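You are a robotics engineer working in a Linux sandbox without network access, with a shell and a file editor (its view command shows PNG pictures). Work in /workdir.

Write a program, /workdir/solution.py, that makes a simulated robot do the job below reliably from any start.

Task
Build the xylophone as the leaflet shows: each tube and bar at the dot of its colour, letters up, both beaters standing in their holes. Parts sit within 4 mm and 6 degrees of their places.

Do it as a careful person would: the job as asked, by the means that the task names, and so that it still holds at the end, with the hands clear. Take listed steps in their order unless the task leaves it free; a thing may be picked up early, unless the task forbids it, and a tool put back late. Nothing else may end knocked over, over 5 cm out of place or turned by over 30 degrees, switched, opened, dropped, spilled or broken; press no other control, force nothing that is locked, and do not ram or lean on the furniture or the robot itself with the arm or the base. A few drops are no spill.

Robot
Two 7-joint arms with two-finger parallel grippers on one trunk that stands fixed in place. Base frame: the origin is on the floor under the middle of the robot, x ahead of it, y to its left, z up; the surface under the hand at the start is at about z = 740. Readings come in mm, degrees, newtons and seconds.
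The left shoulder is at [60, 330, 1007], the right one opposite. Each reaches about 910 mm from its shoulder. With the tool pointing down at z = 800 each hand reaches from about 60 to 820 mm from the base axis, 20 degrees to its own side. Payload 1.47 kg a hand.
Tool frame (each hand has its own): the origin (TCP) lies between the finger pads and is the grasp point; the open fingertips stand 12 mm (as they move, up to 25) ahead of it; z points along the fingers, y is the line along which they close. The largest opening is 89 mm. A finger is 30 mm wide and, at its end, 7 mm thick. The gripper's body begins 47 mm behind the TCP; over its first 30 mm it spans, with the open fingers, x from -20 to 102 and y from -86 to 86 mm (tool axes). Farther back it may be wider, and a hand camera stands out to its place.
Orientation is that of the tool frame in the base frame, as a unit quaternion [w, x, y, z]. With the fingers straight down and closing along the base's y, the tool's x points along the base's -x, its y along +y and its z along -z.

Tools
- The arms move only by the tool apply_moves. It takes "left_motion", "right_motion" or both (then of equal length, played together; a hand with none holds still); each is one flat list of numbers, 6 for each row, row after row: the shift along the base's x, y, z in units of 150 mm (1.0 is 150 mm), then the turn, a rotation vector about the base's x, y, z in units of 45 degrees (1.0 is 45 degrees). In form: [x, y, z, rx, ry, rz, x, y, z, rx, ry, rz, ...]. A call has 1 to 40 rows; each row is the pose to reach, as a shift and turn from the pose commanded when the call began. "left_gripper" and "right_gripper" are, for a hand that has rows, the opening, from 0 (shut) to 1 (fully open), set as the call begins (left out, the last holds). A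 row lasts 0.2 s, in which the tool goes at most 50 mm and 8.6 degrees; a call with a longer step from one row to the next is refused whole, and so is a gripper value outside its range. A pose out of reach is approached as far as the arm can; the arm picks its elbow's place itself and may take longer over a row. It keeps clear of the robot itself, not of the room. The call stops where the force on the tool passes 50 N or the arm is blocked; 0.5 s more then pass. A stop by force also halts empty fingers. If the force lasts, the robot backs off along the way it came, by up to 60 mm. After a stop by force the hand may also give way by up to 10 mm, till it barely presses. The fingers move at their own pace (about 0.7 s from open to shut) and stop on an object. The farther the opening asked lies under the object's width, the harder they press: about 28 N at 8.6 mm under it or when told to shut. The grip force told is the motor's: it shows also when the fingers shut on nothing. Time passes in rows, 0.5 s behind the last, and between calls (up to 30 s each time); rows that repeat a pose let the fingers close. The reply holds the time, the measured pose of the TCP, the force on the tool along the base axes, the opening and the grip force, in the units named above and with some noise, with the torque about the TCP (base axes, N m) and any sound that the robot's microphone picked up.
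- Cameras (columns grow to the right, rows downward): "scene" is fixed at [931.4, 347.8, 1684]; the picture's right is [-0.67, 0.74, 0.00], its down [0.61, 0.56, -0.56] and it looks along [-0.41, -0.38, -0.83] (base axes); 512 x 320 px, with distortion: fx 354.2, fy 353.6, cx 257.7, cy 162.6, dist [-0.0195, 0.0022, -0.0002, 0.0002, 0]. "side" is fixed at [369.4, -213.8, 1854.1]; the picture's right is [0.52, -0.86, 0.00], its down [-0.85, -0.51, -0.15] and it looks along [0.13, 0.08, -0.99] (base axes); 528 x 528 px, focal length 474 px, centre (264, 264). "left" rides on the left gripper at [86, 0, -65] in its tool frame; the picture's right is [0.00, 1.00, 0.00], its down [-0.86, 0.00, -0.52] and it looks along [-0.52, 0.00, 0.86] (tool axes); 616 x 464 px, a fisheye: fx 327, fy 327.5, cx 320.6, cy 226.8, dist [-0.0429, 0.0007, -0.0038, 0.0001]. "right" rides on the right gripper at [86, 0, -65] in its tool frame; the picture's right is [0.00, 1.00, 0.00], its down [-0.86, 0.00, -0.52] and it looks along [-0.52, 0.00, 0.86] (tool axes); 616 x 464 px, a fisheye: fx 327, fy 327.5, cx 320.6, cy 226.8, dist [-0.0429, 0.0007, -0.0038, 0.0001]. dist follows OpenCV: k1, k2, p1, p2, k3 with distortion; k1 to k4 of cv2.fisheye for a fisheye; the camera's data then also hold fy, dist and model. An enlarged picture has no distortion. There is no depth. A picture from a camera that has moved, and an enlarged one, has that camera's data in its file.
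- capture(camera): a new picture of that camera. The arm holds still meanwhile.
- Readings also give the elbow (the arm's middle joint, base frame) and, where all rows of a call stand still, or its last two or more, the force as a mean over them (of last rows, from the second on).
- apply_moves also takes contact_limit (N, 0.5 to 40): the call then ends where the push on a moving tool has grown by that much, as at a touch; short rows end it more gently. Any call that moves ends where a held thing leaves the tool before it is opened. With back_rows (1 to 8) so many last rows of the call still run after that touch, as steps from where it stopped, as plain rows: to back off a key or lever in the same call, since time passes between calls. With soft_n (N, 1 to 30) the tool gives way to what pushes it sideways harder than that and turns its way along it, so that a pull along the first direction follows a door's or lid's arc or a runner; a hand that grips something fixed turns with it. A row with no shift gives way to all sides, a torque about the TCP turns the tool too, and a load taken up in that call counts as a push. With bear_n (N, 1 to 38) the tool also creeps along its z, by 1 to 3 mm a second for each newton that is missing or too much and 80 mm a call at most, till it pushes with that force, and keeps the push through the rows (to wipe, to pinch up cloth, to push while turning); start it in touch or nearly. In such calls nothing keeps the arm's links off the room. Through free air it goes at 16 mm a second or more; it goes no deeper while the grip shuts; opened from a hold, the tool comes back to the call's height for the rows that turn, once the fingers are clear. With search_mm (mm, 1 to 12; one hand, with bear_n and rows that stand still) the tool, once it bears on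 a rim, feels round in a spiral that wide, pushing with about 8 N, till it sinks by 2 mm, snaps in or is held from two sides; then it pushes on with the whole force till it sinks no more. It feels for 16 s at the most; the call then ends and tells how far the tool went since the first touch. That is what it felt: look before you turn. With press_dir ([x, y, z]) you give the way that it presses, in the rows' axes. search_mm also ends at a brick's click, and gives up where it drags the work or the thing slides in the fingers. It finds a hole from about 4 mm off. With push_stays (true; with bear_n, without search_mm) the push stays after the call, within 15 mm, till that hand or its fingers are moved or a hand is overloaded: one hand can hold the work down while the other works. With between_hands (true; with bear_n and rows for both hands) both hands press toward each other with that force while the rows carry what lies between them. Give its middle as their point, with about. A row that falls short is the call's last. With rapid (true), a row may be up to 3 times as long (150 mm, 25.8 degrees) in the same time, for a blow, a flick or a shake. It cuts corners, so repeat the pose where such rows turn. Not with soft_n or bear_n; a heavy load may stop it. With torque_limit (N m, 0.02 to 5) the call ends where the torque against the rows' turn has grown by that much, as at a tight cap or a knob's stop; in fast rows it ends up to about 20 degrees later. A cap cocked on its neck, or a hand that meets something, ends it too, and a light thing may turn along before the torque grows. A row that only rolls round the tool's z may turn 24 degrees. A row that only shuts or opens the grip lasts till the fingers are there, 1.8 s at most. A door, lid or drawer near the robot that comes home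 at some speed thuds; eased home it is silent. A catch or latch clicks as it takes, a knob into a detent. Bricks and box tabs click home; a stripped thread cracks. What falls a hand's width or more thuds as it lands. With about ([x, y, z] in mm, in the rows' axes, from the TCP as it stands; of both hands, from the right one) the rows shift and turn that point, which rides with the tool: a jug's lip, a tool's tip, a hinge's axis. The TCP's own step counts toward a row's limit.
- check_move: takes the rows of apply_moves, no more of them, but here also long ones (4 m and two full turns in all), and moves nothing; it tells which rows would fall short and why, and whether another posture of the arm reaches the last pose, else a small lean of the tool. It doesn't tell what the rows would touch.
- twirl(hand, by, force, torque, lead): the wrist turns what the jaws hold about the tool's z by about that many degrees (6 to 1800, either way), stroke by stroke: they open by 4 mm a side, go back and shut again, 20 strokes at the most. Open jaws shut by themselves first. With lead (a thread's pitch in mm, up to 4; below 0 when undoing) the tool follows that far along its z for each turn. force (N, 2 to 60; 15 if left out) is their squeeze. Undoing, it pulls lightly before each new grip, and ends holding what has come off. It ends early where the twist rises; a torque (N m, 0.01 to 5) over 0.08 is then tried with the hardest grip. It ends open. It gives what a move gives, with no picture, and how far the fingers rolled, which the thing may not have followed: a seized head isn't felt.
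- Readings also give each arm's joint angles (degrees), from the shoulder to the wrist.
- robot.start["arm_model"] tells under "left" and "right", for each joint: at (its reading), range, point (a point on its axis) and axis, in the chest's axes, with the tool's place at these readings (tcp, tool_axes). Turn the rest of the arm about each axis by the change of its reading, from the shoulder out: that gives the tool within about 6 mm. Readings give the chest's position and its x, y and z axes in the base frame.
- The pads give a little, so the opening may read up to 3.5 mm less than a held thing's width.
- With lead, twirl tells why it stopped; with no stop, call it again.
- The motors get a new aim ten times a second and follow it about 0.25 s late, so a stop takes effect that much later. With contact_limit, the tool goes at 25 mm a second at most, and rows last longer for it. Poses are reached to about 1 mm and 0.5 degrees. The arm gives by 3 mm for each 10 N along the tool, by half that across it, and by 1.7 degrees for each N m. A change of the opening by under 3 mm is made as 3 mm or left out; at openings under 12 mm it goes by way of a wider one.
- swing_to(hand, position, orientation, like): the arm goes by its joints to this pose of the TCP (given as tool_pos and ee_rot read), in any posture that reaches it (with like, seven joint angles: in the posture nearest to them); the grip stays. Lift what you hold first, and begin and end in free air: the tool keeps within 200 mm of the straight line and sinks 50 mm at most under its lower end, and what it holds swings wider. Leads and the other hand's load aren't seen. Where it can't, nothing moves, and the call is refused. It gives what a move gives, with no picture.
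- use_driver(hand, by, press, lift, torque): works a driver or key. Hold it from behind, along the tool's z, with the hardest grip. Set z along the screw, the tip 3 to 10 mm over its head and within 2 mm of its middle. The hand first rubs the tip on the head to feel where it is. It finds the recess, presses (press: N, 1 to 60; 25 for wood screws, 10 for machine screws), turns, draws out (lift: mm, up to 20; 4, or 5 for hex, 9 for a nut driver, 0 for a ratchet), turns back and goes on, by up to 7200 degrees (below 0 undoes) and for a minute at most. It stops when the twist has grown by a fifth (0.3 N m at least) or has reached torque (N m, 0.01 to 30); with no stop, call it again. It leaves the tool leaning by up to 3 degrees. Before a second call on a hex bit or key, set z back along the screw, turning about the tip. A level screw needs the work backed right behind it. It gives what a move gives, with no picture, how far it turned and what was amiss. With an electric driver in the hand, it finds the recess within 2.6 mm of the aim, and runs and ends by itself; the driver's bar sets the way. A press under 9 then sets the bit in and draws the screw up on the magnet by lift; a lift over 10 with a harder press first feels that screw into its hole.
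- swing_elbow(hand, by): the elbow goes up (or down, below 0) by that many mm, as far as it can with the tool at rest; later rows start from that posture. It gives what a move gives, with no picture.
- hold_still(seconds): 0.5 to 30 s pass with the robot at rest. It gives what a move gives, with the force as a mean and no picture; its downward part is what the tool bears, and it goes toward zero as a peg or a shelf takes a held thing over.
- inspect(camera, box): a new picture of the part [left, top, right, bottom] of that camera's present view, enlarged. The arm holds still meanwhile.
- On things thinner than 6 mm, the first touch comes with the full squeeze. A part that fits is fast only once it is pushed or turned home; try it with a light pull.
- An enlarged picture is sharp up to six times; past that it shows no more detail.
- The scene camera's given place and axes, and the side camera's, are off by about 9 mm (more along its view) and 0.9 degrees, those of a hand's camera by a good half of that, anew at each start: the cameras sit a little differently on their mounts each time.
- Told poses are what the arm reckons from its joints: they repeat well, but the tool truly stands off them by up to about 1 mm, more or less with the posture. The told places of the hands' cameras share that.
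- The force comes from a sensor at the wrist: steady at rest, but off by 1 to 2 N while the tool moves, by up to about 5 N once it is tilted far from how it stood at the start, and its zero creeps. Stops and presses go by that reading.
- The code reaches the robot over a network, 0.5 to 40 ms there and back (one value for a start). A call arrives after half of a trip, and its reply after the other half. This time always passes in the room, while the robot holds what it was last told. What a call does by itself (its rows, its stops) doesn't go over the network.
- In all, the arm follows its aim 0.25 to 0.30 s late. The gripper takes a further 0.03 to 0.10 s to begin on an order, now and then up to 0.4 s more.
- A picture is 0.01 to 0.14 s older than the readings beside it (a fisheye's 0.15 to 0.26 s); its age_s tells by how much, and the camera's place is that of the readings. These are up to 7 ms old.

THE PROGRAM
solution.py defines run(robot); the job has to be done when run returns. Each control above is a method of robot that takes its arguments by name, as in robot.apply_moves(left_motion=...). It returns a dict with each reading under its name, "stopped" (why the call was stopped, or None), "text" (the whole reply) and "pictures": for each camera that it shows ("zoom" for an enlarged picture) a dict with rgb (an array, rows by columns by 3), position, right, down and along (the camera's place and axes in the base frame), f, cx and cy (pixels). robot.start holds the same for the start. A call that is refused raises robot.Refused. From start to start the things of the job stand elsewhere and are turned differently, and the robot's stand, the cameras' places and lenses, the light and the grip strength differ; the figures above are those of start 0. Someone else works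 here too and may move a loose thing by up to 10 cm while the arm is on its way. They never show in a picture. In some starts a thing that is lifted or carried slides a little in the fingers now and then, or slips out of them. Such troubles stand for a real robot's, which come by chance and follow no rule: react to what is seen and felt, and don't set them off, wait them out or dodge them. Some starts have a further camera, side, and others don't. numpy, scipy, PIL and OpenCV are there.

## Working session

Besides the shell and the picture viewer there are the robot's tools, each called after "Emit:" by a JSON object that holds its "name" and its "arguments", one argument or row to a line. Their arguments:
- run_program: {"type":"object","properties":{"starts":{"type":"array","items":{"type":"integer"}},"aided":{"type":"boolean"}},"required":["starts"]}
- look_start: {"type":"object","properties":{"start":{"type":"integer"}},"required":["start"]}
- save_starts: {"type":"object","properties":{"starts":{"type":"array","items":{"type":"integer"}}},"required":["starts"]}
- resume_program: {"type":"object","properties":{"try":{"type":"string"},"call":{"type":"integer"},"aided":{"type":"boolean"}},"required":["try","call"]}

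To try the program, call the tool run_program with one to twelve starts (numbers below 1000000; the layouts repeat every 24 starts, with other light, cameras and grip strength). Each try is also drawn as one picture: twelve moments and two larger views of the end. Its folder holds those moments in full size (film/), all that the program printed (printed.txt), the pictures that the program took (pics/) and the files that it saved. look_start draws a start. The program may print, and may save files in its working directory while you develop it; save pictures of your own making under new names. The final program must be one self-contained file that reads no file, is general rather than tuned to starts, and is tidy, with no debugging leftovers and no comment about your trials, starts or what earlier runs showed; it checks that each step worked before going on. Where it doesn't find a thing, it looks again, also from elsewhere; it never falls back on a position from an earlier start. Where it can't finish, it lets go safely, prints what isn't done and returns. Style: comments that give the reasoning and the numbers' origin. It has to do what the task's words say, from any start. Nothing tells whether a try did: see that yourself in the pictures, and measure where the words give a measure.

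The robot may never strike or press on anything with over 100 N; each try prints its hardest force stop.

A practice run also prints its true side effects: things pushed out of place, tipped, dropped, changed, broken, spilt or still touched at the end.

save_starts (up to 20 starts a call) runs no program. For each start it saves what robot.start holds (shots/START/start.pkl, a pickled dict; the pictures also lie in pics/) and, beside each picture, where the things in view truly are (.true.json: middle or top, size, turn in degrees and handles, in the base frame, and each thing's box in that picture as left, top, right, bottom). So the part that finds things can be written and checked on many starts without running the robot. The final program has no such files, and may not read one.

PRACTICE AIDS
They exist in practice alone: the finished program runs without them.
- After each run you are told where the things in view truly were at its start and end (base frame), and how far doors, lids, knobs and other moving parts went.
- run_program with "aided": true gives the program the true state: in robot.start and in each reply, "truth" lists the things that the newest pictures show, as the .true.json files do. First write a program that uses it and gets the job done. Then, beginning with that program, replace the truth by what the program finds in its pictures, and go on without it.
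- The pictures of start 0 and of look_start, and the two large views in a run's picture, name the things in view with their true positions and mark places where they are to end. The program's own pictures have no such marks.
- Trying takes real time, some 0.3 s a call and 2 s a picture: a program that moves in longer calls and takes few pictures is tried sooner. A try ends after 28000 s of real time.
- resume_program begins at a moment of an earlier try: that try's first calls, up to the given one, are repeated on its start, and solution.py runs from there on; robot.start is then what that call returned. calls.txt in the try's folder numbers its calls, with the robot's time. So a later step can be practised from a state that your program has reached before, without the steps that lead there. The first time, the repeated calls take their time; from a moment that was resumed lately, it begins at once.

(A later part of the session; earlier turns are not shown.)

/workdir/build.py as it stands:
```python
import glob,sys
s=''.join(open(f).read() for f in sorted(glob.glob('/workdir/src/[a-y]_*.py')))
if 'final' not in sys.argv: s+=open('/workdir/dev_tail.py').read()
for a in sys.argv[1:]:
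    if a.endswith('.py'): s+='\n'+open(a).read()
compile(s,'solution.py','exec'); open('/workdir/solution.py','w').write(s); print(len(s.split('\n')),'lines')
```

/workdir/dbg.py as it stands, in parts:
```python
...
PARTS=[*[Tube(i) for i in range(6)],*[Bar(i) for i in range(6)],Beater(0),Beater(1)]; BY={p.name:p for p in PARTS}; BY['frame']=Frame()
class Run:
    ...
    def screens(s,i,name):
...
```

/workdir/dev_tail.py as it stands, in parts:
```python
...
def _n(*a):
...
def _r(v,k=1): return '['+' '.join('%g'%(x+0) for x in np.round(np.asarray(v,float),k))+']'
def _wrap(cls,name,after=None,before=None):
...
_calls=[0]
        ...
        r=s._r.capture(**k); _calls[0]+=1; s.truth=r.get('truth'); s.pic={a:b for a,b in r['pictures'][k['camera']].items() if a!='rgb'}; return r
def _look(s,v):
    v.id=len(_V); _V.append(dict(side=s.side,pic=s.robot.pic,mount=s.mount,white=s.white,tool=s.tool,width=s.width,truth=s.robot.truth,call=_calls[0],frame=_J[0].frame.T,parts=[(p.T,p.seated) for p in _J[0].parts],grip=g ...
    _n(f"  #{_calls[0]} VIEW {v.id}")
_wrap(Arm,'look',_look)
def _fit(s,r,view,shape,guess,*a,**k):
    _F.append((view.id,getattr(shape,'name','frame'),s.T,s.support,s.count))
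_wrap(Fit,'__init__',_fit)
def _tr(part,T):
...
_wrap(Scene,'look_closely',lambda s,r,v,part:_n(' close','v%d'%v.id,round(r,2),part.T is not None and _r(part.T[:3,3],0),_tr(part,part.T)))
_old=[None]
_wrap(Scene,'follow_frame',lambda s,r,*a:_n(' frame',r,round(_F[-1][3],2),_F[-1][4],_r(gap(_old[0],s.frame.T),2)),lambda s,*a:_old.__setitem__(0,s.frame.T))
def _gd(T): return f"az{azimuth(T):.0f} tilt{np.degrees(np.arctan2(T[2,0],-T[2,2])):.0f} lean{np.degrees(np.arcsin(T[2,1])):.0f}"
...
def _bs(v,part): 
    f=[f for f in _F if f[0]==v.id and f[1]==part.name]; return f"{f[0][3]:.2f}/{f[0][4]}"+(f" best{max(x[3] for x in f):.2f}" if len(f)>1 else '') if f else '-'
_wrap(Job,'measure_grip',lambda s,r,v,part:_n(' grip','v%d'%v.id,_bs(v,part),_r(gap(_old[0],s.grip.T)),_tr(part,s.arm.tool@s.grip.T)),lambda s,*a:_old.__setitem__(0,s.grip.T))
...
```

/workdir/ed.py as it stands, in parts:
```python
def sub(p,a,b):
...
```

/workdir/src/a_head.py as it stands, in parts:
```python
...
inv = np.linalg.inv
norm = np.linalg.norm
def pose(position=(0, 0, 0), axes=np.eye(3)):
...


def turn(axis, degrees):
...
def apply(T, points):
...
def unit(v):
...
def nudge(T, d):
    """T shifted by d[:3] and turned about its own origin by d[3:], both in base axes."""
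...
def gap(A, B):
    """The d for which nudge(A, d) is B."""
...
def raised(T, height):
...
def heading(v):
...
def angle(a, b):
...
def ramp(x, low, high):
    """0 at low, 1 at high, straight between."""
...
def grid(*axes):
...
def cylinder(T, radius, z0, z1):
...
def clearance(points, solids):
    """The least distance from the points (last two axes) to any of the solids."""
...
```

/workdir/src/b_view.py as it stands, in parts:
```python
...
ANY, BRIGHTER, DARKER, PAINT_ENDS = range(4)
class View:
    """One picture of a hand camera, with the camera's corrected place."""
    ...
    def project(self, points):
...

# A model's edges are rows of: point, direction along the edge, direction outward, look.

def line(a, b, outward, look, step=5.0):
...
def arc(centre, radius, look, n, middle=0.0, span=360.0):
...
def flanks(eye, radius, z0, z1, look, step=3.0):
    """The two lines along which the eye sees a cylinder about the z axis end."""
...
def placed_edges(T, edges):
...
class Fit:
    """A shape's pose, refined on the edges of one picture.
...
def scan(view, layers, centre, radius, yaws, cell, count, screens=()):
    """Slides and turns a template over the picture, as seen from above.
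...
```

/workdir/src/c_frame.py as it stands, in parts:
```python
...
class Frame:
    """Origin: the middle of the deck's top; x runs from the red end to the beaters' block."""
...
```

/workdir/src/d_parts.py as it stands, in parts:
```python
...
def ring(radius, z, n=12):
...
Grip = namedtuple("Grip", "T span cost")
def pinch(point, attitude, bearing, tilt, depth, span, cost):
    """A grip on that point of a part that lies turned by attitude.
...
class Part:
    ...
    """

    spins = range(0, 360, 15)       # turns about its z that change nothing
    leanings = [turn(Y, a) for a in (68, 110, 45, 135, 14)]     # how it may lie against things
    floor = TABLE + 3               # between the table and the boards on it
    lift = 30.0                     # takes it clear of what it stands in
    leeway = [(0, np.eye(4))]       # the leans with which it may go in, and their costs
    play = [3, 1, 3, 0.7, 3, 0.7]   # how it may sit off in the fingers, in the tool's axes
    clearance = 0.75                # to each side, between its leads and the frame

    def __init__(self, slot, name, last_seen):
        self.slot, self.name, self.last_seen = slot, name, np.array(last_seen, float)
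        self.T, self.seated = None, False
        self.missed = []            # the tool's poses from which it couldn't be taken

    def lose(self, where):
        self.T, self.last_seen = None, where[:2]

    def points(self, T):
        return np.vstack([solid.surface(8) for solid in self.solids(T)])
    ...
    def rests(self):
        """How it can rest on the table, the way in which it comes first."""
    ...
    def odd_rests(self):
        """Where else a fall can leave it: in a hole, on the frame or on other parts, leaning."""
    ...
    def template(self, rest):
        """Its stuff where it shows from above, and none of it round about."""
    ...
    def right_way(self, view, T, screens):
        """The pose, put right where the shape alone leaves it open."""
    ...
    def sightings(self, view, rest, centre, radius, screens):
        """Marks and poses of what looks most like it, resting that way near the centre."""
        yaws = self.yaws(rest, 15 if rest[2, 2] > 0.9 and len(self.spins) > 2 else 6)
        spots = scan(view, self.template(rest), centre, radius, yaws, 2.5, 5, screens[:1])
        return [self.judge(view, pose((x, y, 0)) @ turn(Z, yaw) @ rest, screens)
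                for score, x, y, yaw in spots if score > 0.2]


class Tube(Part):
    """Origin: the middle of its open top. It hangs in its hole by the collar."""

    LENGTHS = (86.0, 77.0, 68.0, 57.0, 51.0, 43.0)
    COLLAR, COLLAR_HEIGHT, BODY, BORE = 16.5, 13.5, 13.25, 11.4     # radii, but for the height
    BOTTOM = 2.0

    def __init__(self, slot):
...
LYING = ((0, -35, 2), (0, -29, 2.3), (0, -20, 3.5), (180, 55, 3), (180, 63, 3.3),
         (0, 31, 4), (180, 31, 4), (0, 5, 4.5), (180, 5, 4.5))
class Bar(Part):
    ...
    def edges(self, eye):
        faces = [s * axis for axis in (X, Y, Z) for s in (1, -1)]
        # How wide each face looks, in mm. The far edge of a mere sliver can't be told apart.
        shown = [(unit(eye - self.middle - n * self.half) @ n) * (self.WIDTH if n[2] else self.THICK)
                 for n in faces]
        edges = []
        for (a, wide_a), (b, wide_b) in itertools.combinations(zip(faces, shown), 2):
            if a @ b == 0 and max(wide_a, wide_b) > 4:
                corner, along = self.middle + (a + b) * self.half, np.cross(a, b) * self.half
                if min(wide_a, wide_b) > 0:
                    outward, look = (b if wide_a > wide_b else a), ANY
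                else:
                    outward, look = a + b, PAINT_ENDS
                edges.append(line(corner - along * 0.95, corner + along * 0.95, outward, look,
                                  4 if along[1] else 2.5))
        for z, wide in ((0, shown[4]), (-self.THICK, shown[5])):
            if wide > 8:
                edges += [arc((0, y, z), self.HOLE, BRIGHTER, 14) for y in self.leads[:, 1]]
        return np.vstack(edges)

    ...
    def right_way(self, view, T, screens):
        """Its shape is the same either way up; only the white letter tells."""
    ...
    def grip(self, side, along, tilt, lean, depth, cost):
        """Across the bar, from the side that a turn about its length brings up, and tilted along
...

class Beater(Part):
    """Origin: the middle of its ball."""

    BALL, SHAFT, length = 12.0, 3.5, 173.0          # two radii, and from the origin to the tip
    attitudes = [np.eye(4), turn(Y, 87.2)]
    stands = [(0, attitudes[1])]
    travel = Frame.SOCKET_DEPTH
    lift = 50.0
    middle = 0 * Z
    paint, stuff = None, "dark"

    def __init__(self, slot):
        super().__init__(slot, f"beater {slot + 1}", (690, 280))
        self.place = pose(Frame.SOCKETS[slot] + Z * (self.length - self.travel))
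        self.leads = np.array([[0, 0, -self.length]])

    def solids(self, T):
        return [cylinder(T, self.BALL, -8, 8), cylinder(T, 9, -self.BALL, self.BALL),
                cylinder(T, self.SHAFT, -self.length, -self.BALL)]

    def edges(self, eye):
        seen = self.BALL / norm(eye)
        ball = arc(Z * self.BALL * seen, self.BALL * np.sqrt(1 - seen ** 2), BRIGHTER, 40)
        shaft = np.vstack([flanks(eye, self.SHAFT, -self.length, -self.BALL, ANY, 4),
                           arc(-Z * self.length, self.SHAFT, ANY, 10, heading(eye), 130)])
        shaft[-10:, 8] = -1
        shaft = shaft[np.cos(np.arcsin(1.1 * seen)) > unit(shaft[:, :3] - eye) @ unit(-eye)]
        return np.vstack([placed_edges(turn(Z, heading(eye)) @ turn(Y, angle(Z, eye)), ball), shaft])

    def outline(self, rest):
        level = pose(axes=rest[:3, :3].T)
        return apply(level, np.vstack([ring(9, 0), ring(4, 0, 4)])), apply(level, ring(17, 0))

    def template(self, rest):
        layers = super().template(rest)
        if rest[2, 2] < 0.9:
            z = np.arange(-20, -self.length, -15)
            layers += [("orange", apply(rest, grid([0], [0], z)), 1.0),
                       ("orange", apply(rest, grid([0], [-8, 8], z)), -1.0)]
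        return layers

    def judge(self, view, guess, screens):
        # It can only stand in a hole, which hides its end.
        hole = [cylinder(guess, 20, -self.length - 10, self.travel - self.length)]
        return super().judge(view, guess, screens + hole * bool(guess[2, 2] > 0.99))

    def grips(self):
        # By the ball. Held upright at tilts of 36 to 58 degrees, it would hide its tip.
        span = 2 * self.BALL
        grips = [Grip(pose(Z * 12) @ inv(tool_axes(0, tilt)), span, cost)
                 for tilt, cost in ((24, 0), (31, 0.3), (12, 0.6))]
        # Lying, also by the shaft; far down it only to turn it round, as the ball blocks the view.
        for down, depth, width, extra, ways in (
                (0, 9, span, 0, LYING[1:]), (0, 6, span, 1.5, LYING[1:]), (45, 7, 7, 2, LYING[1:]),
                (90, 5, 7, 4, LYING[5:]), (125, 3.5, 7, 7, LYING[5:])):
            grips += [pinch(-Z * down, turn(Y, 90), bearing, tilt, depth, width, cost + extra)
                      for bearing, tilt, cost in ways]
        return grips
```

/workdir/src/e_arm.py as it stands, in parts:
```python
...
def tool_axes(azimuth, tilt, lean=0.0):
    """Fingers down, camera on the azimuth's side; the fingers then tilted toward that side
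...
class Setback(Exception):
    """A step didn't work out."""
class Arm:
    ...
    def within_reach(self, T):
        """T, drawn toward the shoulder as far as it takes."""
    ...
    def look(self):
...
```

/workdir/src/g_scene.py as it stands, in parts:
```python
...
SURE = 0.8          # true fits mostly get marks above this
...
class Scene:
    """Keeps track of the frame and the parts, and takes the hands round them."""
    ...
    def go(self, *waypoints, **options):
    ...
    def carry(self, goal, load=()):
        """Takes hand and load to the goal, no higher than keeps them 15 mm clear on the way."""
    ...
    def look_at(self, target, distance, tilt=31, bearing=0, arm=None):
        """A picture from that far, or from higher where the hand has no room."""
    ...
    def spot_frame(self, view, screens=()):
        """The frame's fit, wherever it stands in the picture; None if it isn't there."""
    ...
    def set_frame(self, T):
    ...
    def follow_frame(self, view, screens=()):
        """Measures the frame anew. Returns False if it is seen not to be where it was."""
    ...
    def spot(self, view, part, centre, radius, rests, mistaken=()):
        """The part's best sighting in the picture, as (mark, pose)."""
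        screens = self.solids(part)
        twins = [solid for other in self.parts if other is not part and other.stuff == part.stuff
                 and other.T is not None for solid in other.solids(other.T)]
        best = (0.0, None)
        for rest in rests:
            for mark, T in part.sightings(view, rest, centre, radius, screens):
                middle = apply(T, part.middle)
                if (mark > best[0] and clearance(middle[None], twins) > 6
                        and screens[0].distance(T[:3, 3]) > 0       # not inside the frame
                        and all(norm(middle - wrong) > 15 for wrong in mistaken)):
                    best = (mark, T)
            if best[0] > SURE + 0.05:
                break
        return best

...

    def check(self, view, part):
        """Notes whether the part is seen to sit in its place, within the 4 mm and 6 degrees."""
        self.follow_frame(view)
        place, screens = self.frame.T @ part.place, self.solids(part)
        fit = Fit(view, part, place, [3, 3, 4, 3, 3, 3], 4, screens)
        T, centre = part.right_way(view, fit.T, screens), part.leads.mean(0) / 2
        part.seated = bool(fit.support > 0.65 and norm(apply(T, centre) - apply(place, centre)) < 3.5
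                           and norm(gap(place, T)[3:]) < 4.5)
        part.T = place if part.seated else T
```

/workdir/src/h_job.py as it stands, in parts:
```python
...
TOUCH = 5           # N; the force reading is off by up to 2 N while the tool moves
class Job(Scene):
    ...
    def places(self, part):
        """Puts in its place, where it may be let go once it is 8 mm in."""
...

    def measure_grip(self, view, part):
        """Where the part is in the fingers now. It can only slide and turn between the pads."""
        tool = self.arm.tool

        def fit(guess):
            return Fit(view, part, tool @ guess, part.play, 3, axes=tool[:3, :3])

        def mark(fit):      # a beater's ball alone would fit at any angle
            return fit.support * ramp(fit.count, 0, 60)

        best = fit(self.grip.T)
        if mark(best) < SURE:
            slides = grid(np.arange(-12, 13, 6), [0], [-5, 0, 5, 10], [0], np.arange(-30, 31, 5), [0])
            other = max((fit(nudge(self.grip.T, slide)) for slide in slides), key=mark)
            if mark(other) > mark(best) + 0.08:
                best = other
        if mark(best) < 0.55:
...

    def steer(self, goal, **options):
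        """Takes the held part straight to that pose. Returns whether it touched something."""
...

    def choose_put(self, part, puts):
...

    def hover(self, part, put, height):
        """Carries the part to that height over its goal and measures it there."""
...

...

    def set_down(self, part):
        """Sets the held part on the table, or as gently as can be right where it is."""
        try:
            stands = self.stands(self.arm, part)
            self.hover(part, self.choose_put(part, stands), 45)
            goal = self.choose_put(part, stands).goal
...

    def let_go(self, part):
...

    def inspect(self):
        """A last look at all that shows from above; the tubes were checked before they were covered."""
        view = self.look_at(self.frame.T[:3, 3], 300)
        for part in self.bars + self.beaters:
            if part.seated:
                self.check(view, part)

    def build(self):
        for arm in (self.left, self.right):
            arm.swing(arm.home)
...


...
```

View /workdir/v/b.png

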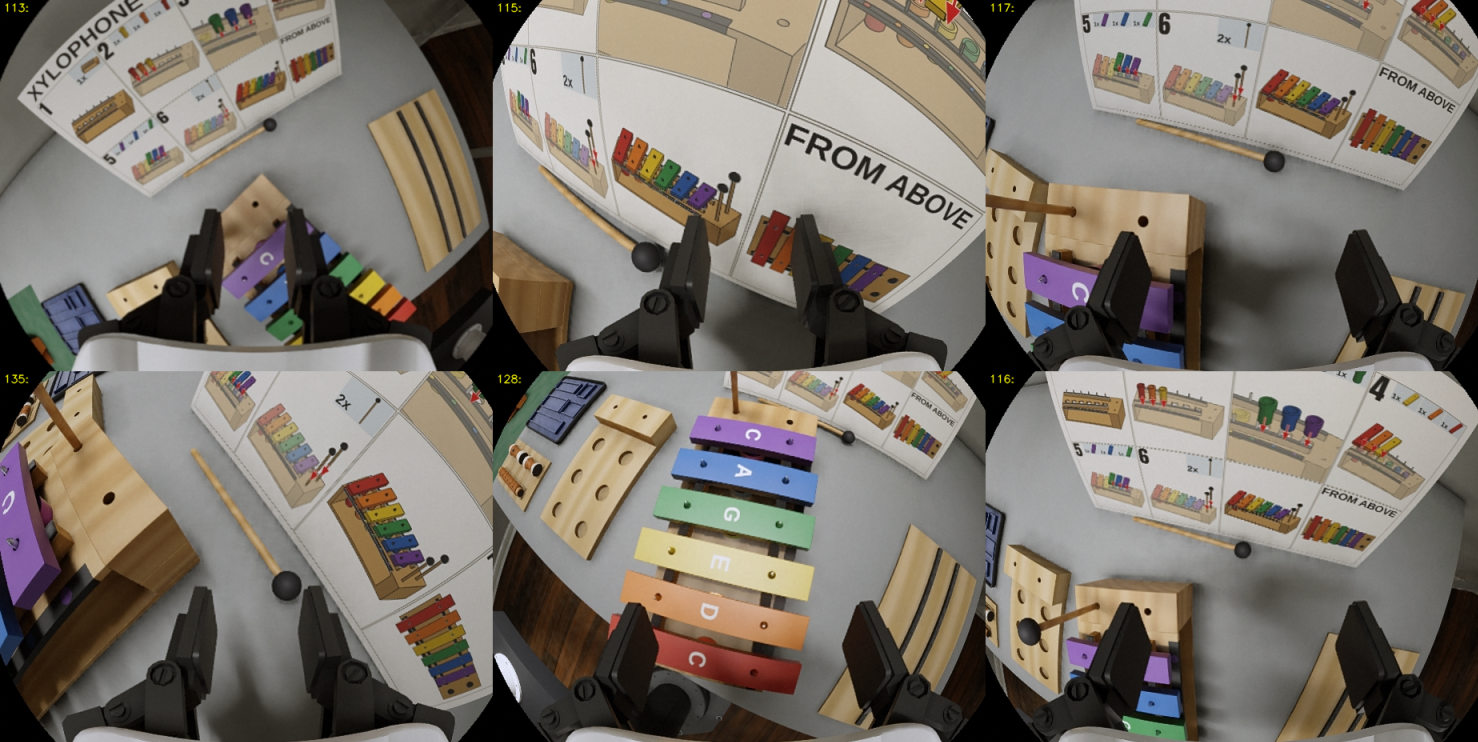

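View /workdir/v/a.png

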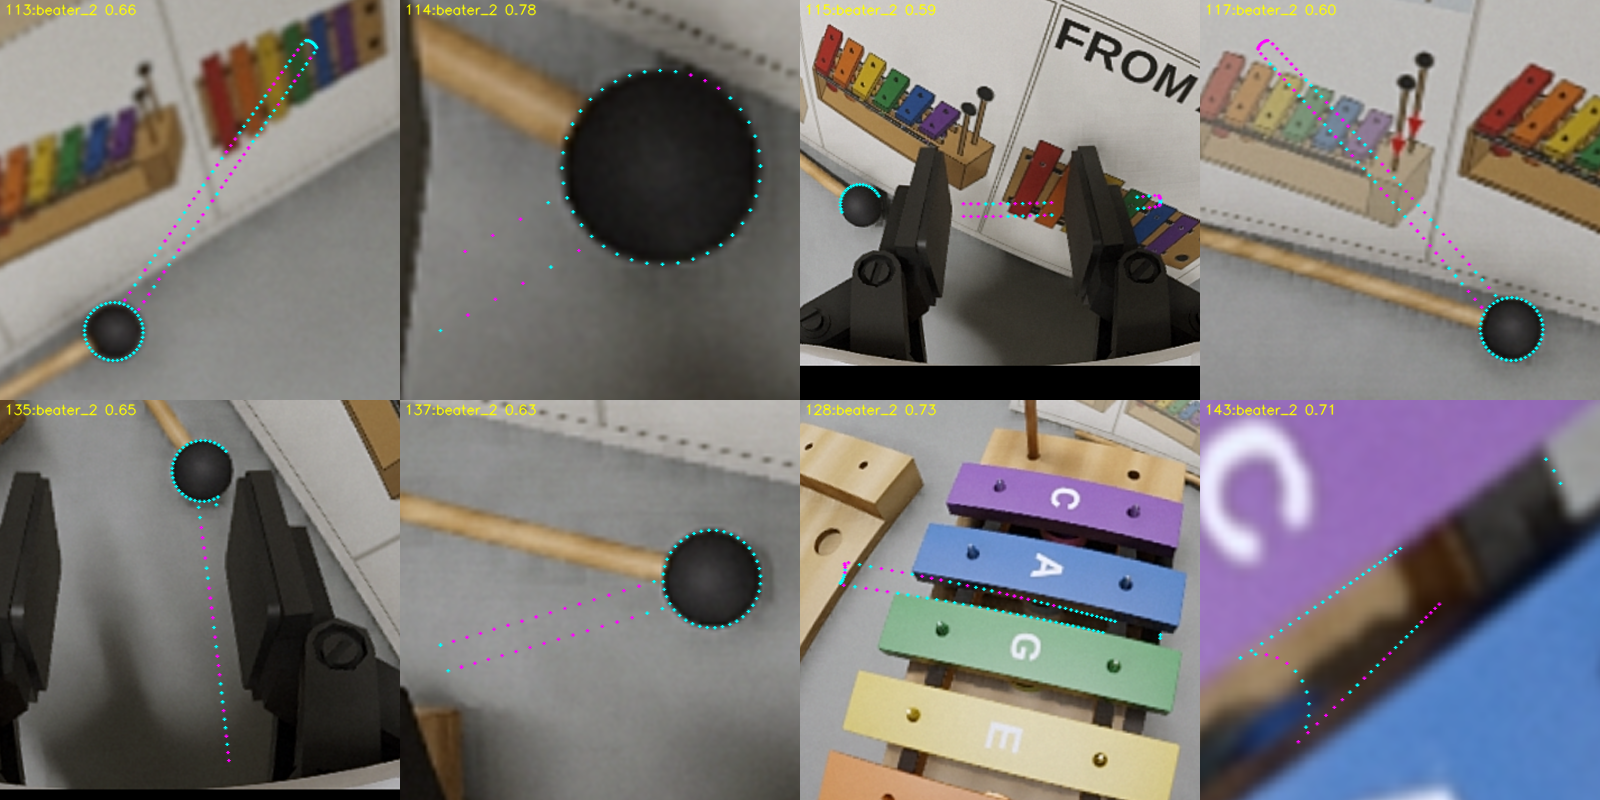

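```bash
cd /workdir && cat ed.py && cp -r src src_ctx3 && python3 - <<'E'
from ed import *
import re
p='/workdir/src/d_parts.py'; s=open(p).read()
i=s.index('class Beater(Part):')
s=s[:i]+'''class Beater(Part):
    """Origin: the middle of its ball."""

    BALL, SHAFT, length = 11.8, 3.5, 173.0          # two radii, and from the origin to the tip
    attitudes = [np.eye(4), turn(Y, 87.2)]
    stands = [((87 - lean) / 2, turn(Y, lean)) for lean in (87.2, 72, 57)]
    travel = Frame.SOCKET_DEPTH
    lift = 50.0
    middle = 0 * Z
    paint, stuff = "wood", "dark"

    def __init__(self, slot):
        super().__init__(slot, f"beater {slot + 1}", (690, 280))
        socket = Frame.SOCKETS[slot]
        self.place = pose(socket + Z * (self.length - self.travel))
        self.leads = np.array([[0, 0, -self.length]])
        # Its tip hardly shows against the deck, but well against the purple bar, beside the letter.
        self.lookout = np.array([Frame.SLOT_X[5], socket[1] * 0.6, 54]) - socket
        self.ball, self.tip = Shape(self.ball_edges, None), Shape(self.tip_edges, self.paint)

    def solids(self, T):
        return [cylinder(T, self.BALL, -8, 8), cylinder(T, 9, -self.BALL, self.BALL),
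                cylinder(T, self.SHAFT, -self.length, -self.BALL)]

    def ball_edges(self, eye):
        seen = self.BALL / norm(eye)
        circle = arc(Z * self.BALL * seen, self.BALL * np.sqrt(1 - seen ** 2), BRIGHTER, 40)
        return placed_edges(turn(Z, heading(eye)) @ turn(Y, angle(Z, eye)), circle)

    def past_ball(self, eye, edges):
        return edges[unit(edges[:, :3] - eye) @ unit(-eye) < np.cos(np.arcsin(1.1 * self.BALL / norm(eye)))]

    def tip_edges(self, eye):
        end = arc(-Z * self.length, self.SHAFT, PAINT_ENDS, 30, heading(eye), 150)
        end[:, 8] = -1
        return self.past_ball(eye, np.vstack([end, flanks(eye, self.SHAFT, -self.length, -130, ANY, 6)]))

    def edges(self, eye):
        shaft = flanks(eye, self.SHAFT, -self.length, -self.BALL, ANY, 7)
        return np.vstack([self.ball_edges(eye), self.past_ball(eye, shaft)])

    def outline(self, rest):
        level = pose(axes=rest[:3, :3].T)
        return apply(level, np.vstack([ring(9, 0), ring(4, 0, 4)])), apply(level, ring(17, 0))

    def judge(self, view, guess, screens):
        # It can only stand in a hole, which hides its end. Any two lines could pass for the shaft.
        hole = [cylinder(guess, 20, -self.length - 10, self.travel - self.length)]
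        mark, T = super().judge(view, guess, screens + hole * bool(guess[2, 2] > 0.99))
        ball = Fit(view, self.ball, T, [1] * 6, 1, screens)
        return mark * ramp(ball.support * ball.count, 8, 20), T

    def sightings(self, view, rest, centre, radius, screens):
        """First the ball, then the direction in which a strip of wood leads away from it."""
        sightings = []
        for score, x, y, _ in scan(view, self.template(rest), centre, radius, [0], 2.5, 5, screens[:1]):
            ball = Fit(view, self.ball, pose((x, y, 0)) @ rest, [10] * 6, 5, screens)
            if score < 0.2 or ball.support < 0.6:
                continue
            start = raised(rest, ball.T[2, 3] - rest[2, 3])
            shaft, beside = (apply(start, grid([0], y, np.arange(-20, -self.length, -12)))
                             for y in ([0], [-10, 10]))
            layers = [("wood", shaft, 1), ("wood", beside, -0.5), ("uneven", shaft, 0.5),
                      ("uneven", beside, -0.5)]
            x, y = ball.T[:2, 3]
            ways = scan(view, layers, (x, y), 0, np.arange(0, 360, 1.5), 2, 3) if rest[2, 2] < 0.99 else [[0]]
            sightings += [self.judge(view, pose((x, y, 0)) @ turn(Z, way[-1]) @ start, screens) for way in ways]
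        return sightings

    def sits(self, view, place, screens):
        """It can't stand there but in its hole, whose play lets the ball stray by 5 mm."""
        ball = Fit(view, self.ball, place, [6, 6, 3, 1, 1, 1], 7, screens)
        off = gap(place, ball.T)
        return ball.support > 0.6 and norm(off[:2]) < 9 and abs(off[2]) < 5, ball.T

    def grips(self):
        # By the ball. Held upright at tilts of 36 to 58 degrees, it would hide its tip.
        span = 2 * self.BALL
        grips = [Grip(pose(Z * 12) @ inv(tool_axes(0, tilt)), span, cost)
                 for tilt, cost in ((15, 0), (24, 0.3), (31, 1.5))]
        # Lying, also by the shaft; far down it only to turn it round, as the ball blocks the view.
        for down, depth, width, extra, ways in (
                (0, 9, span, 0, LYING[1:]), (0, 6, span, 1.5, LYING[1:]), (45, 7, 7, 2, LYING[1:]),
                (90, 5, 7, 4, LYING[5:]), (125, 3.5, 7, 7, LYING[5:])):
            grips += [pinch(-Z * down, turn(Y, 90), bearing, tilt, depth, width, cost + extra)
                      for bearing, tilt, cost in ways]
        return grips
'''
s=s.replace('''    clearance = 0.75                # to each side, between its leads and the frame
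''','''    clearance = 0.75                # to each side, between its leads and the frame
    # From where it enters to where it is first measured, clear of the pins if the frame has moved.
    lookout = Z * 50
''')
s=s.replace('''                for score, x, y, yaw in spots if score > 0.2]

''','''                for score, x, y, yaw in spots if score > 0.2]

    def sits(self, view, place, screens):
        """Whether it is seen well within 4 mm and 6 degrees of the place, and its pose."""
        fit = Fit(view, self, place, [3, 3, 4, 3, 3, 3], 4, screens)
        T, centre = self.right_way(view, fit.T, screens), self.leads.mean(0) / 2
        return (fit.support > 0.65 and norm(apply(T, centre) - apply(place, centre)) < 3.5
                and norm(gap(place, T)[3:]) < 4.5), T

''')
open(p,'w').write(s)

p='/workdir/src/b_view.py'; s=open(p).read()
s=s.replace('''# A model's edges are rows of: point, direction along the edge, direction outward, look.
''','''# A shape has edges, as seen from a given eye, and may have a paint. The edges are rows of:
# point, direction along the edge, direction outward, look.
Shape = namedtuple("Shape", "edges paint")

''')
open(p,'w').write(s)

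p='/workdir/src/c_frame.py'; s=open(p).read()
s=s.replace('''for s in (1, -1)]

    def rail_solids''','''for s in (1, -1)]
        self.socket = Shape(lambda eye: arc(0 * Z, self.SOCKET_RADIUS, BRIGHTER, 60), None)

    def rail_solids''')
open(p,'w').write(s)

p='/workdir/src/e_arm.py'; s=open(p).read()
s+='''
    def enlarge(self, view, point):
        """What lies round the point in the view just taken, 3.3 times as large."""
        half, size = 92, np.array(view.rgb.shape[1::-1])
        middle = np.clip(view.project(point), half, size - half).astype(int)
        reply = self.robot.inspect(camera=self.side, box=np.r_[middle - half, middle + half].tolist())
        return View(reply["pictures"]["zoom"], self.mount, self.white, view.screens)
'''
open(p,'w').write(s)

p='/workdir/src/g_scene.py'; s=open(p).read()
i=s.index('    def check(self, view, part):')
s=s[:i]+'''    def check(self, view, part):
        """Notes whether the part is seen to sit in its place."""
        self.follow_frame(view)
        place = self.frame.T @ part.place
        part.seated, T = part.sits(view, place, self.solids(part))
        part.T = place if part.seated else T
'''
open(p,'w').write(s)

p='/workdir/src/h_job.py'; s=open(p).read()
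a=s.index('    def measure_grip('); b=s.index('    def steer(')
s=s[:a]+'''    def refit(self, view, shape, play, slides):
        """Fits the shape where the held part was and, if that is poor, where it may have slid to."""
        tool = self.arm.tool

        def fit(guess):
            return Fit(view, shape, tool @ guess, play, 3, axes=tool[:3, :3])

        best = fit(self.grip.T)
        if best.support < SURE:
            other = max((fit(nudge(self.grip.T, slide)) for slide in slides), key=lambda f: f.support)
            if other.support > best.support + 0.08:
                best = other
        if best.support < 0.55:
            return False
        self.grip = self.grip._replace(T=inv(tool) @ best.T)
        return True

    def measure_grip(self, view, part):
        """Where the part is in the fingers now. It can only slide and turn between the pads."""
        shape, turns = (part.ball, [0]) if part in self.beaters else (part, np.arange(-30, 31, 5))
        slides = grid(np.arange(-12, 13, 6), [0], [-5, 0, 5, 10], [0], turns, [0])
        if not self.refit(view, shape, part.play, slides):
            raise Setback("it isn't seen well in the fingers")

    def measure_tip(self, view, beater):
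        """A beater's tip and its socket are a mere 9 pixels wide, so the picture is enlarged."""
        close = self.arm.enlarge(view, apply(self.arm.tool @ self.grip.T, beater.leads[0]))
        self.refit(close, beater.tip, [0.01, 0.01, 0.01, 1, 2, 1],
                   grid([0], [0], [0], [0], np.arange(-24, 24.1, 1.5), [0]))
        socket = self.frame.T @ pose(Frame.SOCKETS[beater.slot])
        shaft = cylinder(self.arm.tool @ self.grip.T, 2, -beater.length, 0)
        fit = Fit(close, self.frame.socket, socket, [2, 2, 0.01, 1, 1, 1], 2, [shaft])
        if fit.support > 0.6:
            self.set_frame(pose(gap(socket, fit.T)[:3]) @ self.frame.T)

'''+s[b:]
a=s.index('    def hover('); b=s.index('    def set_down(')
s=s[:a]+'''    def hover(self, part, T):
        """Carries the part to that pose and measures it there."""
        self.carry(self.arm.within_reach(T @ inv(self.grip.T)), part.solids(self.grip.T))
        if not self.arm.holds:
            raise Setback("it slipped out of the fingers")
        view = self.arm.look()
        self.measure_grip(view, part)
        return view

    def line_up(self, part, offset):
        """Holds the part so far from where it enters, and measures it and the frame in one
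        picture. Returns the put."""
        def hovering(put):
            return pose(self.frame.T[:3, :3] @ (offset + Z * part.travel)) @ put.goal

        put = self.choose_put(part, self.places(part))
        for _ in range(4):
            view = self.hover(part, hovering(put))
            if not self.follow_frame(view, part.solids(self.arm.tool @ self.grip.T)):
                self.go(self.arm.within_reach(raised(self.arm.tool, 130)))
                fit = self.spot_frame(self.arm.look(), part.solids(self.arm.tool @ self.grip.T))
                if fit is None:
                    raise Setback("the frame isn't seen where it was")
                self.set_frame(fit.T)
            elif part in self.beaters:
                self.measure_tip(view, part)
            put = self.choose_put(part, self.places(part))
            if norm(gap(self.arm.tool @ self.grip.T, hovering(put))) < 4 + offset[2] / 3:
                break
        return put

    def insert(self, part):
        """Tries gently to enter, each time where the hole most likely is after the misses so far.

        The arm lands up to 0.5 mm off its aim, which is most of the clearance. A miss may turn
        the part in the fingers, so it is measured anew each time.
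        """
        spots = grid(np.arange(-6, 6.1, 0.5), np.arange(-6, 6.1, 0.5), [0]) * part.clearance
        odds = np.exp(-(norm(spots, axis=1) / (2 * part.clearance)) ** 2)
        for _ in range(12):
            self.line_up(part, part.lookout)
            put = self.line_up(part, Z * 10)
            entry = raised(put.goal, part.travel)
            aim = pose(spots[odds.argmax()]) @ entry
            self.steer(raised(aim, 7))
            self.steer(raised(aim, 4))
            if not self.steer(raised(aim, -8), step=1.5, contact_limit=TOUCH):
                # On from where it went in. Should it bind, it slides home once it is let go.
                T = self.arm.tool @ self.grip.T
                self.steer(raised(T, put.goal[2, 3] + put.drop - T[2, 3]), step=4, contact_limit=TOUCH + 1)
                self.let_go(part)
                return self.check(self.arm.look(), part)
            tried = (apply(self.arm.tool @ self.grip.T, part.leads) - apply(entry, part.leads)).mean(0)
            odds *= 0.5 + ramp(norm((spots - tried)[:, :2], axis=1) / part.clearance, 0.5, 1.5)
            self.steer(raised(aim, 20))
        raise Setback("it doesn't go in")

'''+s[b:]
s=s.replace("self.hover(part, self.choose_put(part, stands), 45)","self.hover(part, raised(self.choose_put(part, stands).goal, 45))")
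a=s.index('    def inspect('); b=s.index('    def build(')
s=s[:a]+'''    def inspect(self):
        """A last look at all that shows from above; the tubes were checked before they were covered."""
        for parts in (self.bars[:3], self.bars[3:], self.beaters):
            view = self.look_at(apply(self.frame.T, np.mean([p.place[:3, 3] for p in parts], 0)), 230, 20)
            for part in parts:
                if part.seated:
                    self.check(view, part)

'''+s[b:]
open(p,'w').write(s)

p='/workdir/dev_tail.py'; s=open(p).read()
s=re.sub(r"_wrap\(Job,'feel_way_in'.*\n","_wrap(Job,'steer',lambda s,r,*a,**k:k.get('step')==1.5 and _n(' peck','MISS' if r else 'in',_gd(s.arm.tool)))\n"
 "_wrap(Job,'measure_tip',lambda s,r,v,part:_n(' tip','v%d'%(len(_V)-1),_r(gap(_old[0],s.grip.T)),'sup %.2f'%max(f[3] for f in _F if f[0]==len(_V)-1 and f[1]=='tip'),'socket %.2f'%_F[-1][3],_r(gap(_old[1],s.frame.T)[:2]),_tr(part,s.arm.tool@s.grip.T)),lambda s,*a:_old.__setitem__(slice(0,2),[s.grip.T,s.frame.T]))\n",s)
s=s.replace("_old=[None]","_old=[None,None]")
s=s.replace("_F.append((view.id,getattr(shape,'name','frame'),s.T,s.support,s.count))","_F.append((view.id,getattr(shape,'name','frame') if not isinstance(shape,Shape) else shape.edges.__name__.split('_')[0],s.T,s.support,s.count))")
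s=s.replace("f=[f for f in _F if f[0]==v.id and f[1]==part.name]; return","f=[f for f in _F if f[0]==v.id and f[1] in (part.name,'ball')]; return")
s=s.replace("def _look(s,v):","def _look(s,v,*a):").replace("_wrap(Arm,'look',_look)","_wrap(Arm,'look',_look); _wrap(Arm,'enlarge',_look)")
s=s.replace("def _look(s,v,*a):","    def inspect(s,**k):\n        r=s._r.inspect(**k); _calls[0]+=1; s.pic={a:b for a,b in r['pictures']['zoom'].items() if a!='rgb'}; return r\ndef _look(s,v,*a):")
open(p,'w').write(s)
E
cat > t9.py <<'E'
from dbg import *
r=Run('012_start1')
import types
for i in (113,114,115,116,117,119,121,124,127,128,130,135,136,137,138,140,143):
    v=r.view(i); d=v.d; sc=Scene.__new__(Scene); sc.frame=Frame(); sc.frame.T=d['frame']; sc.parts=PARTS; sc.block=[]
    for p,(T,s) in zip(PARTS,d['parts']): p.T,p.seated=T,s
    b=PARTS[-1]; b.T=None; t=time.time()
    m,T=sc.spot(v,b,v.eye,250,b.rests()+b.odd_rests())
    q=[x for x in d['truth'] if x['name']=='xylophone beater' and x['tilt']>20]
    print(i,round(m,2),T is not None and (apply(T,(0,0,-80.5)).round(),round(angle(T[:3,2],Z))),[x['centre'] for x in q],round(time.time()-t,1))
E
python3 t9.py
```

```text
def sub(p,a,b):
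    p='/workdir/'+p; s=open(p).read(); assert a in s,(p,a); open(p,'w').write(s.replace(a,b))
def between(p,a,b,new):
    p='/workdir/'+p; s=open(p).read(); i=s.index(a); j=s.index(b,i) if b else len(s); open(p,'w').write(s[:i]+new+s[j:])
113 0.9 (array([859.,  18., 740.]), 88) [[855.0, 19.0, 748.0]] 1.4
114 0.91 (array([853.,  18., 744.]), 86) [[855.0, 19.0, 748.0]] 0.9
115 0.99 (array([852.,  17., 742.]), 86) [[855.0, 19.0, 748.0]] 1.0
116 0.84 (array([852.,  19., 741.]), 86) [[855.0, 19.0, 748.0]] 8.9
117 0.86 (array([856.,  18., 746.]), 87) [[855.0, 19.0, 748.0]] 1.0
119 0.98 (array([855.,  21., 747.]), 87) [[855.0, 19.0, 748.0]] 1.0
121 0.94 (array([828., -10., 809.]), 135) [[855.0, 19.0, 748.0]] 9.1
124 0.78 (array([800., -75., 875.]), 111) [[855.0, 19.0, 748.0]] 7.9
127 0.6 (array([816., -41., 863.]), 86) [[855.0, 19.0, 748.0]] 9.2
128 0.73 (array([831.,  14., 776.]), 67) [[855.0, 19.0, 748.0]] 7.4
130 0.97 (array([860.,  18., 744.]), 87) [[855.0, 19.0, 748.0]] 0.9
135 0.92 (array([834.,  19., 753.]), 91) [[836.0, 19.0, 748.0]] 1.0
136 0.91 (array([834.,  20., 736.]), 83) [[836.0, 19.0, 748.0]] 2.1
137 0.9 (array([835.,  16., 740.]), 85) [[836.0, 19.0, 748.0]] 1.0
138 0.91 (array([833.,  22., 746.]), 87) [[836.0, 19.0, 748.0]] 0.9
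140 0.93 (array([834.,  21., 746.]), 88) [[836.0, 19.0, 748.0]] 1.6
143 0.84 (array([820., -11., 810.]), 135) [[836.0, 19.0, 748.0]] 8.3
```

```bash
cd /workdir && python3 - <<'E'
from ed import *
sub('src/g_scene.py',"if (mark > best[0] and clearance","if (mark > best[0] + 0.04 and clearance")
E
python3 build.py
```

```text
1836 lines
```

Emit:
{"name": "run_program", "arguments": {
  "starts": [2,5,6,7],
  "aided": true
}}

```text
start 2: the program ran to its end; ended at 642 s after 401 calls; force stops 0; side effects: none; picture: runs/014_start2/film.png
truly, at the start (base frame, mm): xylophone frame middle [654.0, -23.0, 810.0], turned 16.0 degrees; red resonator middle [699.0, 326.0, 788.0], turned -90.0 degrees; red bar middle [641.0, -320.0, 760.0], turned -179.0 degrees; orange resonator middle [572.0, 135.0, 778.0], turned -27.0 degrees; orange bar middle [815.0, -315.0, 760.0], turned -179.0 degrees; yellow resonator middle [699.0, 246.0, 779.0], turned -90.0 degrees; yellow bar middle [525.0, -357.0, 760.0], turned -3.0 degrees; green resonator middle [629.0, 326.0, 774.0], turned -90.0 degrees; green bar middle [699.0, -318.0, 760.0], turned -179.0 degrees; blue resonator middle [501.0, 368.0, 766.0], turned -142.0 degrees; blue bar middle [583.0, -321.0, 760.0], turned -179.0 degrees; purple resonator middle [629.0, 246.0, 766.0], turned -90.0 degrees; purple bar middle [757.0, -317.0, 760.0], turned -179.0 degrees; xylophone beater middle [768.0, 327.0, 838.0], turned -90.0 degrees; xylophone beater middle [769.0, 247.0, 837.0], turned -90.0 degrees; recorder middle joint middle [517.0, 555.0, 760.0], turned -90.0 degrees
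truly, at the end (base frame, mm): xylophone frame middle [654.0, -23.0, 810.0], turned 16.0 degrees; red resonator middle [522.0, -61.0, 809.0], turned -118.0 degrees; red bar middle [521.0, -61.0, 865.0], turned -164.0 degrees; orange resonator middle [567.0, -48.0, 814.0], turned -25.0 degrees; orange bar middle [565.0, -49.0, 865.0], turned 16.0 degrees; yellow resonator middle [610.0, -35.0, 818.0], turned -118.0 degrees; yellow bar middle [610.0, -36.0, 865.0], turned 16.0 degrees; green resonator middle [655.0, -22.0, 823.0], turned -119.0 degrees; green bar middle [655.0, -23.0, 865.0], turned 17.0 degrees; blue resonator middle [699.0, -10.0, 826.0], turned -63.0 degrees; blue bar middle [699.0, -10.0, 865.0], turned -163.0 degrees; purple resonator middle [743.0, 3.0, 830.0], turned 151.0 degrees; purple bar middle [743.0, 3.0, 865.0], turned -163.0 degrees; xylophone beater middle [787.0, 53.0, 883.0], turned -134.0 degrees; xylophone beater middle [807.0, -16.0, 883.0], turned -29.0 degrees; recorder middle joint middle [517.0, 555.0, 760.0], turned -90.0 degrees
The xylophone is built.

start 5: the program ran to its end; ended at 586 s after 376 calls; force stops 0; side effects: none; picture: runs/014_start5/film.png
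truly, at the start (base frame, mm): xylophone frame middle [601.0, -8.0, 810.0], turned 1.0 degrees; red resonator middle [652.0, 374.0, 788.0], turned -89.0 degrees; red bar middle [581.0, -280.0, 760.0], turned 180.0 degrees; orange resonator middle [513.0, 291.0, 783.0], turned -89.0 degrees; orange bar middle [773.0, -230.0, 758.0], turned -4.0 degrees; yellow resonator middle [663.0, 172.0, 774.0], turned -172.0 degrees; yellow bar middle [465.0, -280.0, 760.0], turned 180.0 degrees; green resonator middle [640.0, 427.0, 769.0], turned -133.0 degrees; green bar middle [639.0, -280.0, 760.0], turned 180.0 degrees; blue resonator middle [489.0, 425.0, 766.0], turned -108.0 degrees; blue bar middle [523.0, -280.0, 760.0], turned 180.0 degrees; purple resonator middle [580.0, 195.0, 761.0], turned -116.0 degrees; purple bar middle [697.0, -280.0, 760.0], turned 180.0 degrees; xylophone beater middle [723.0, 377.0, 838.0], turned -89.0 degrees; xylophone beater middle [723.0, 295.0, 838.0], turned -89.0 degrees; recorder middle joint middle [467.0, 605.0, 760.0], turned -90.0 degrees
truly, at the end (base frame, mm): xylophone frame middle [601.0, -8.0, 810.0], turned 1.0 degrees; red resonator middle [464.0, -11.0, 809.0], turned -134.0 degrees; red bar middle [463.0, -12.0, 865.0], turned -178.0 degrees; orange resonator middle [508.0, -11.0, 814.0], turned -119.0 degrees; orange bar middle [508.0, -11.0, 865.0], turned 2.0 degrees; yellow resonator middle [555.0, -10.0, 818.0], turned 158.0 degrees; yellow bar middle [554.0, -10.0, 865.0], turned -178.0 degrees; green resonator middle [601.0, -9.0, 823.0], turned -179.0 degrees; green bar middle [600.0, -8.0, 865.0], turned -178.0 degrees; blue resonator middle [646.0, -7.0, 826.0], turned -150.0 degrees; blue bar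 middle [647.0, -6.0, 865.0], turned -179.0 degrees; purple resonator middle [692.0, -5.0, 830.0], turned -97.0 degrees; purple bar middle [693.0, -5.0, 865.0], turned -178.0 degrees; xylophone beater middle [749.0, -39.0, 882.0], turned -87.0 degrees; xylophone beater middle [746.0, 30.0, 882.0], turned -117.0 degrees; recorder foot joint middle [530.0, 530.0, 762.0], turned -90.0 degrees
The xylophone is built.

start 6: the program ran to its end; ended at 795 s after 458 calls; force stops 0; side effects: none; picture: runs/014_start6/film.png
truly, at the start (base frame, mm): xylophone frame middle [674.0, -23.0, 810.0], turned -69.0 degrees; red resonator middle [635.0, 325.0, 788.0], turned -90.0 degrees; red bar middle [581.0, -330.0, 760.0], turned 180.0 degrees; orange resonator middle [493.0, 150.0, 778.0], turned 168.0 degrees; orange bar middle [755.0, -330.0, 760.0], turned 180.0 degrees; yellow resonator middle [635.0, 245.0, 779.0], turned -90.0 degrees; yellow bar middle [469.0, -280.0, 758.0], turned 4.0 degrees; green resonator middle [565.0, 325.0, 774.0], turned -90.0 degrees; green bar middle [639.0, -330.0, 760.0], turned 180.0 degrees; blue resonator middle [548.0, 381.0, 766.0], turned -9.0 degrees; blue bar middle [523.0, -330.0, 760.0], turned 180.0 degrees; purple resonator middle [565.0, 245.0, 766.0], turned -90.0 degrees; purple bar middle [697.0, -330.0, 760.0], turned 180.0 degrees; xylophone beater middle [707.0, 326.0, 838.0], turned -90.0 degrees; xylophone beater middle [705.0, 244.0, 838.0], turned -90.0 degrees; tube board middle [595.0, 285.0, 762.0], turned -90.0 degrees
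truly, at the end (base frame, mm): xylophone frame middle [674.0, -23.0, 810.0], turned -69.0 degrees; red resonator middle [624.0, 105.0, 809.0], turned -106.0 degrees; red bar middle [624.0, 107.0, 865.0], turned -69.0 degrees; orange resonator middle [641.0, 62.0, 814.0], turned 172.0 degrees; orange bar middle [640.0, 63.0, 865.0], turned 111.0 degrees; yellow resonator middle [657.0, 20.0, 818.0], turned -97.0 degrees; yellow bar middle [657.0, 21.0, 865.0], turned -69.0 degrees; green resonator middle [674.0, -23.0, 823.0], turned -97.0 degrees; green bar middle [673.0, -22.0, 865.0], turned 111.0 degrees; blue resonator middle [690.0, -65.0, 826.0], turned -19.0 degrees; blue bar middle [691.0, -66.0, 865.0], turned 111.0 degrees; purple resonator middle [708.0, -108.0, 830.0], turned -82.0 degrees; purple bar middle [722.0, -208.0, 751.0], turned -72.0 degrees; xylophone beater middle [695.0, -170.0, 883.0], turned -114.0 degrees; xylophone beater middle [758.0, -147.0, 883.0], turned -128.0 degrees; recorder foot joint middle [530.0, 480.0, 762.0], turned -90.0 degrees
purple bar: the right arm was stopped: stopped in row 12 (right hand): the held thing left the tool
purple bar: no hand has room and reach to take it
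purple bar: no hand has room and reach to take it
purple bar: no hand has room and reach to take it
purple bar: no hand has room and reach to take it
purple bar: no hand has room and reach to take it
purple bar: no hand has room and reach to take it
Not in place: purple bar

start 7: the program ran to its end; ended at 566 s after 369 calls; force stops 0; side effects: none; picture: runs/014_start7/film.png
truly, at the start (base frame, mm): xylophone frame middle [612.0, -38.0, 810.0], turned 162.0 degrees; red resonator middle [445.0, 290.0, 783.0], turned -91.0 degrees; red bar middle [579.0, -302.0, 760.0], turned 174.0 degrees; orange resonator middle [536.0, 157.0, 778.0], turned -41.0 degrees; orange bar middle [752.0, -319.0, 760.0], turned 174.0 degrees; yellow resonator middle [595.0, 165.0, 774.0], turned -78.0 degrees; yellow bar middle [464.0, -291.0, 760.0], turned 174.0 degrees; green resonator middle [565.0, 325.0, 774.0], turned -90.0 degrees; green bar middle [637.0, -308.0, 760.0], turned 174.0 degrees; blue resonator middle [581.0, 382.0, 766.0], turned -100.0 degrees; blue bar middle [521.0, -297.0, 760.0], turned 174.0 degrees; purple resonator middle [565.0, 245.0, 766.0], turned -90.0 degrees; purple bar middle [694.0, -314.0, 760.0], turned 174.0 degrees; xylophone beater middle [707.0, 327.0, 838.0], turned -90.0 degrees; xylophone beater middle [705.0, 244.0, 838.0], turned -90.0 degrees; tube board middle [595.0, 285.0, 762.0], turned -90.0 degrees
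truly, at the end (base frame, mm): xylophone frame middle [612.0, -38.0, 810.0], turned 162.0 degrees; red resonator middle [743.0, -81.0, 809.0], turned -80.0 degrees; red bar middle [743.0, -81.0, 865.0], turned 162.0 degrees; orange resonator middle [700.0, -67.0, 814.0], turned -28.0 degrees; orange bar middle [700.0, -66.0, 865.0], turned 161.0 degrees; yellow resonator middle [656.0, -53.0, 818.0], turned -83.0 degrees; yellow bar middle [656.0, -53.0, 865.0], turned 162.0 degrees; green resonator middle [613.0, -38.0, 823.0], turned -109.0 degrees; green bar middle [611.0, -38.0, 865.0], turned 162.0 degrees; blue resonator middle [569.0, -24.0, 826.0], turned -137.0 degrees; blue bar middle [569.0, -25.0, 865.0], turned 162.0 degrees; purple resonator middle [526.0, -10.0, 830.0], turned -109.0 degrees; purple bar middle [525.0, -9.0, 865.0], turned 161.0 degrees; xylophone beater middle [483.0, 39.0, 883.0], turned -93.0 degrees; xylophone beater middle [461.0, -26.0, 882.0], turned -108.0 degrees; recorder foot joint middle [529.0, 480.0, 762.0], turned -90.0 degrees
The xylophone is built.
```

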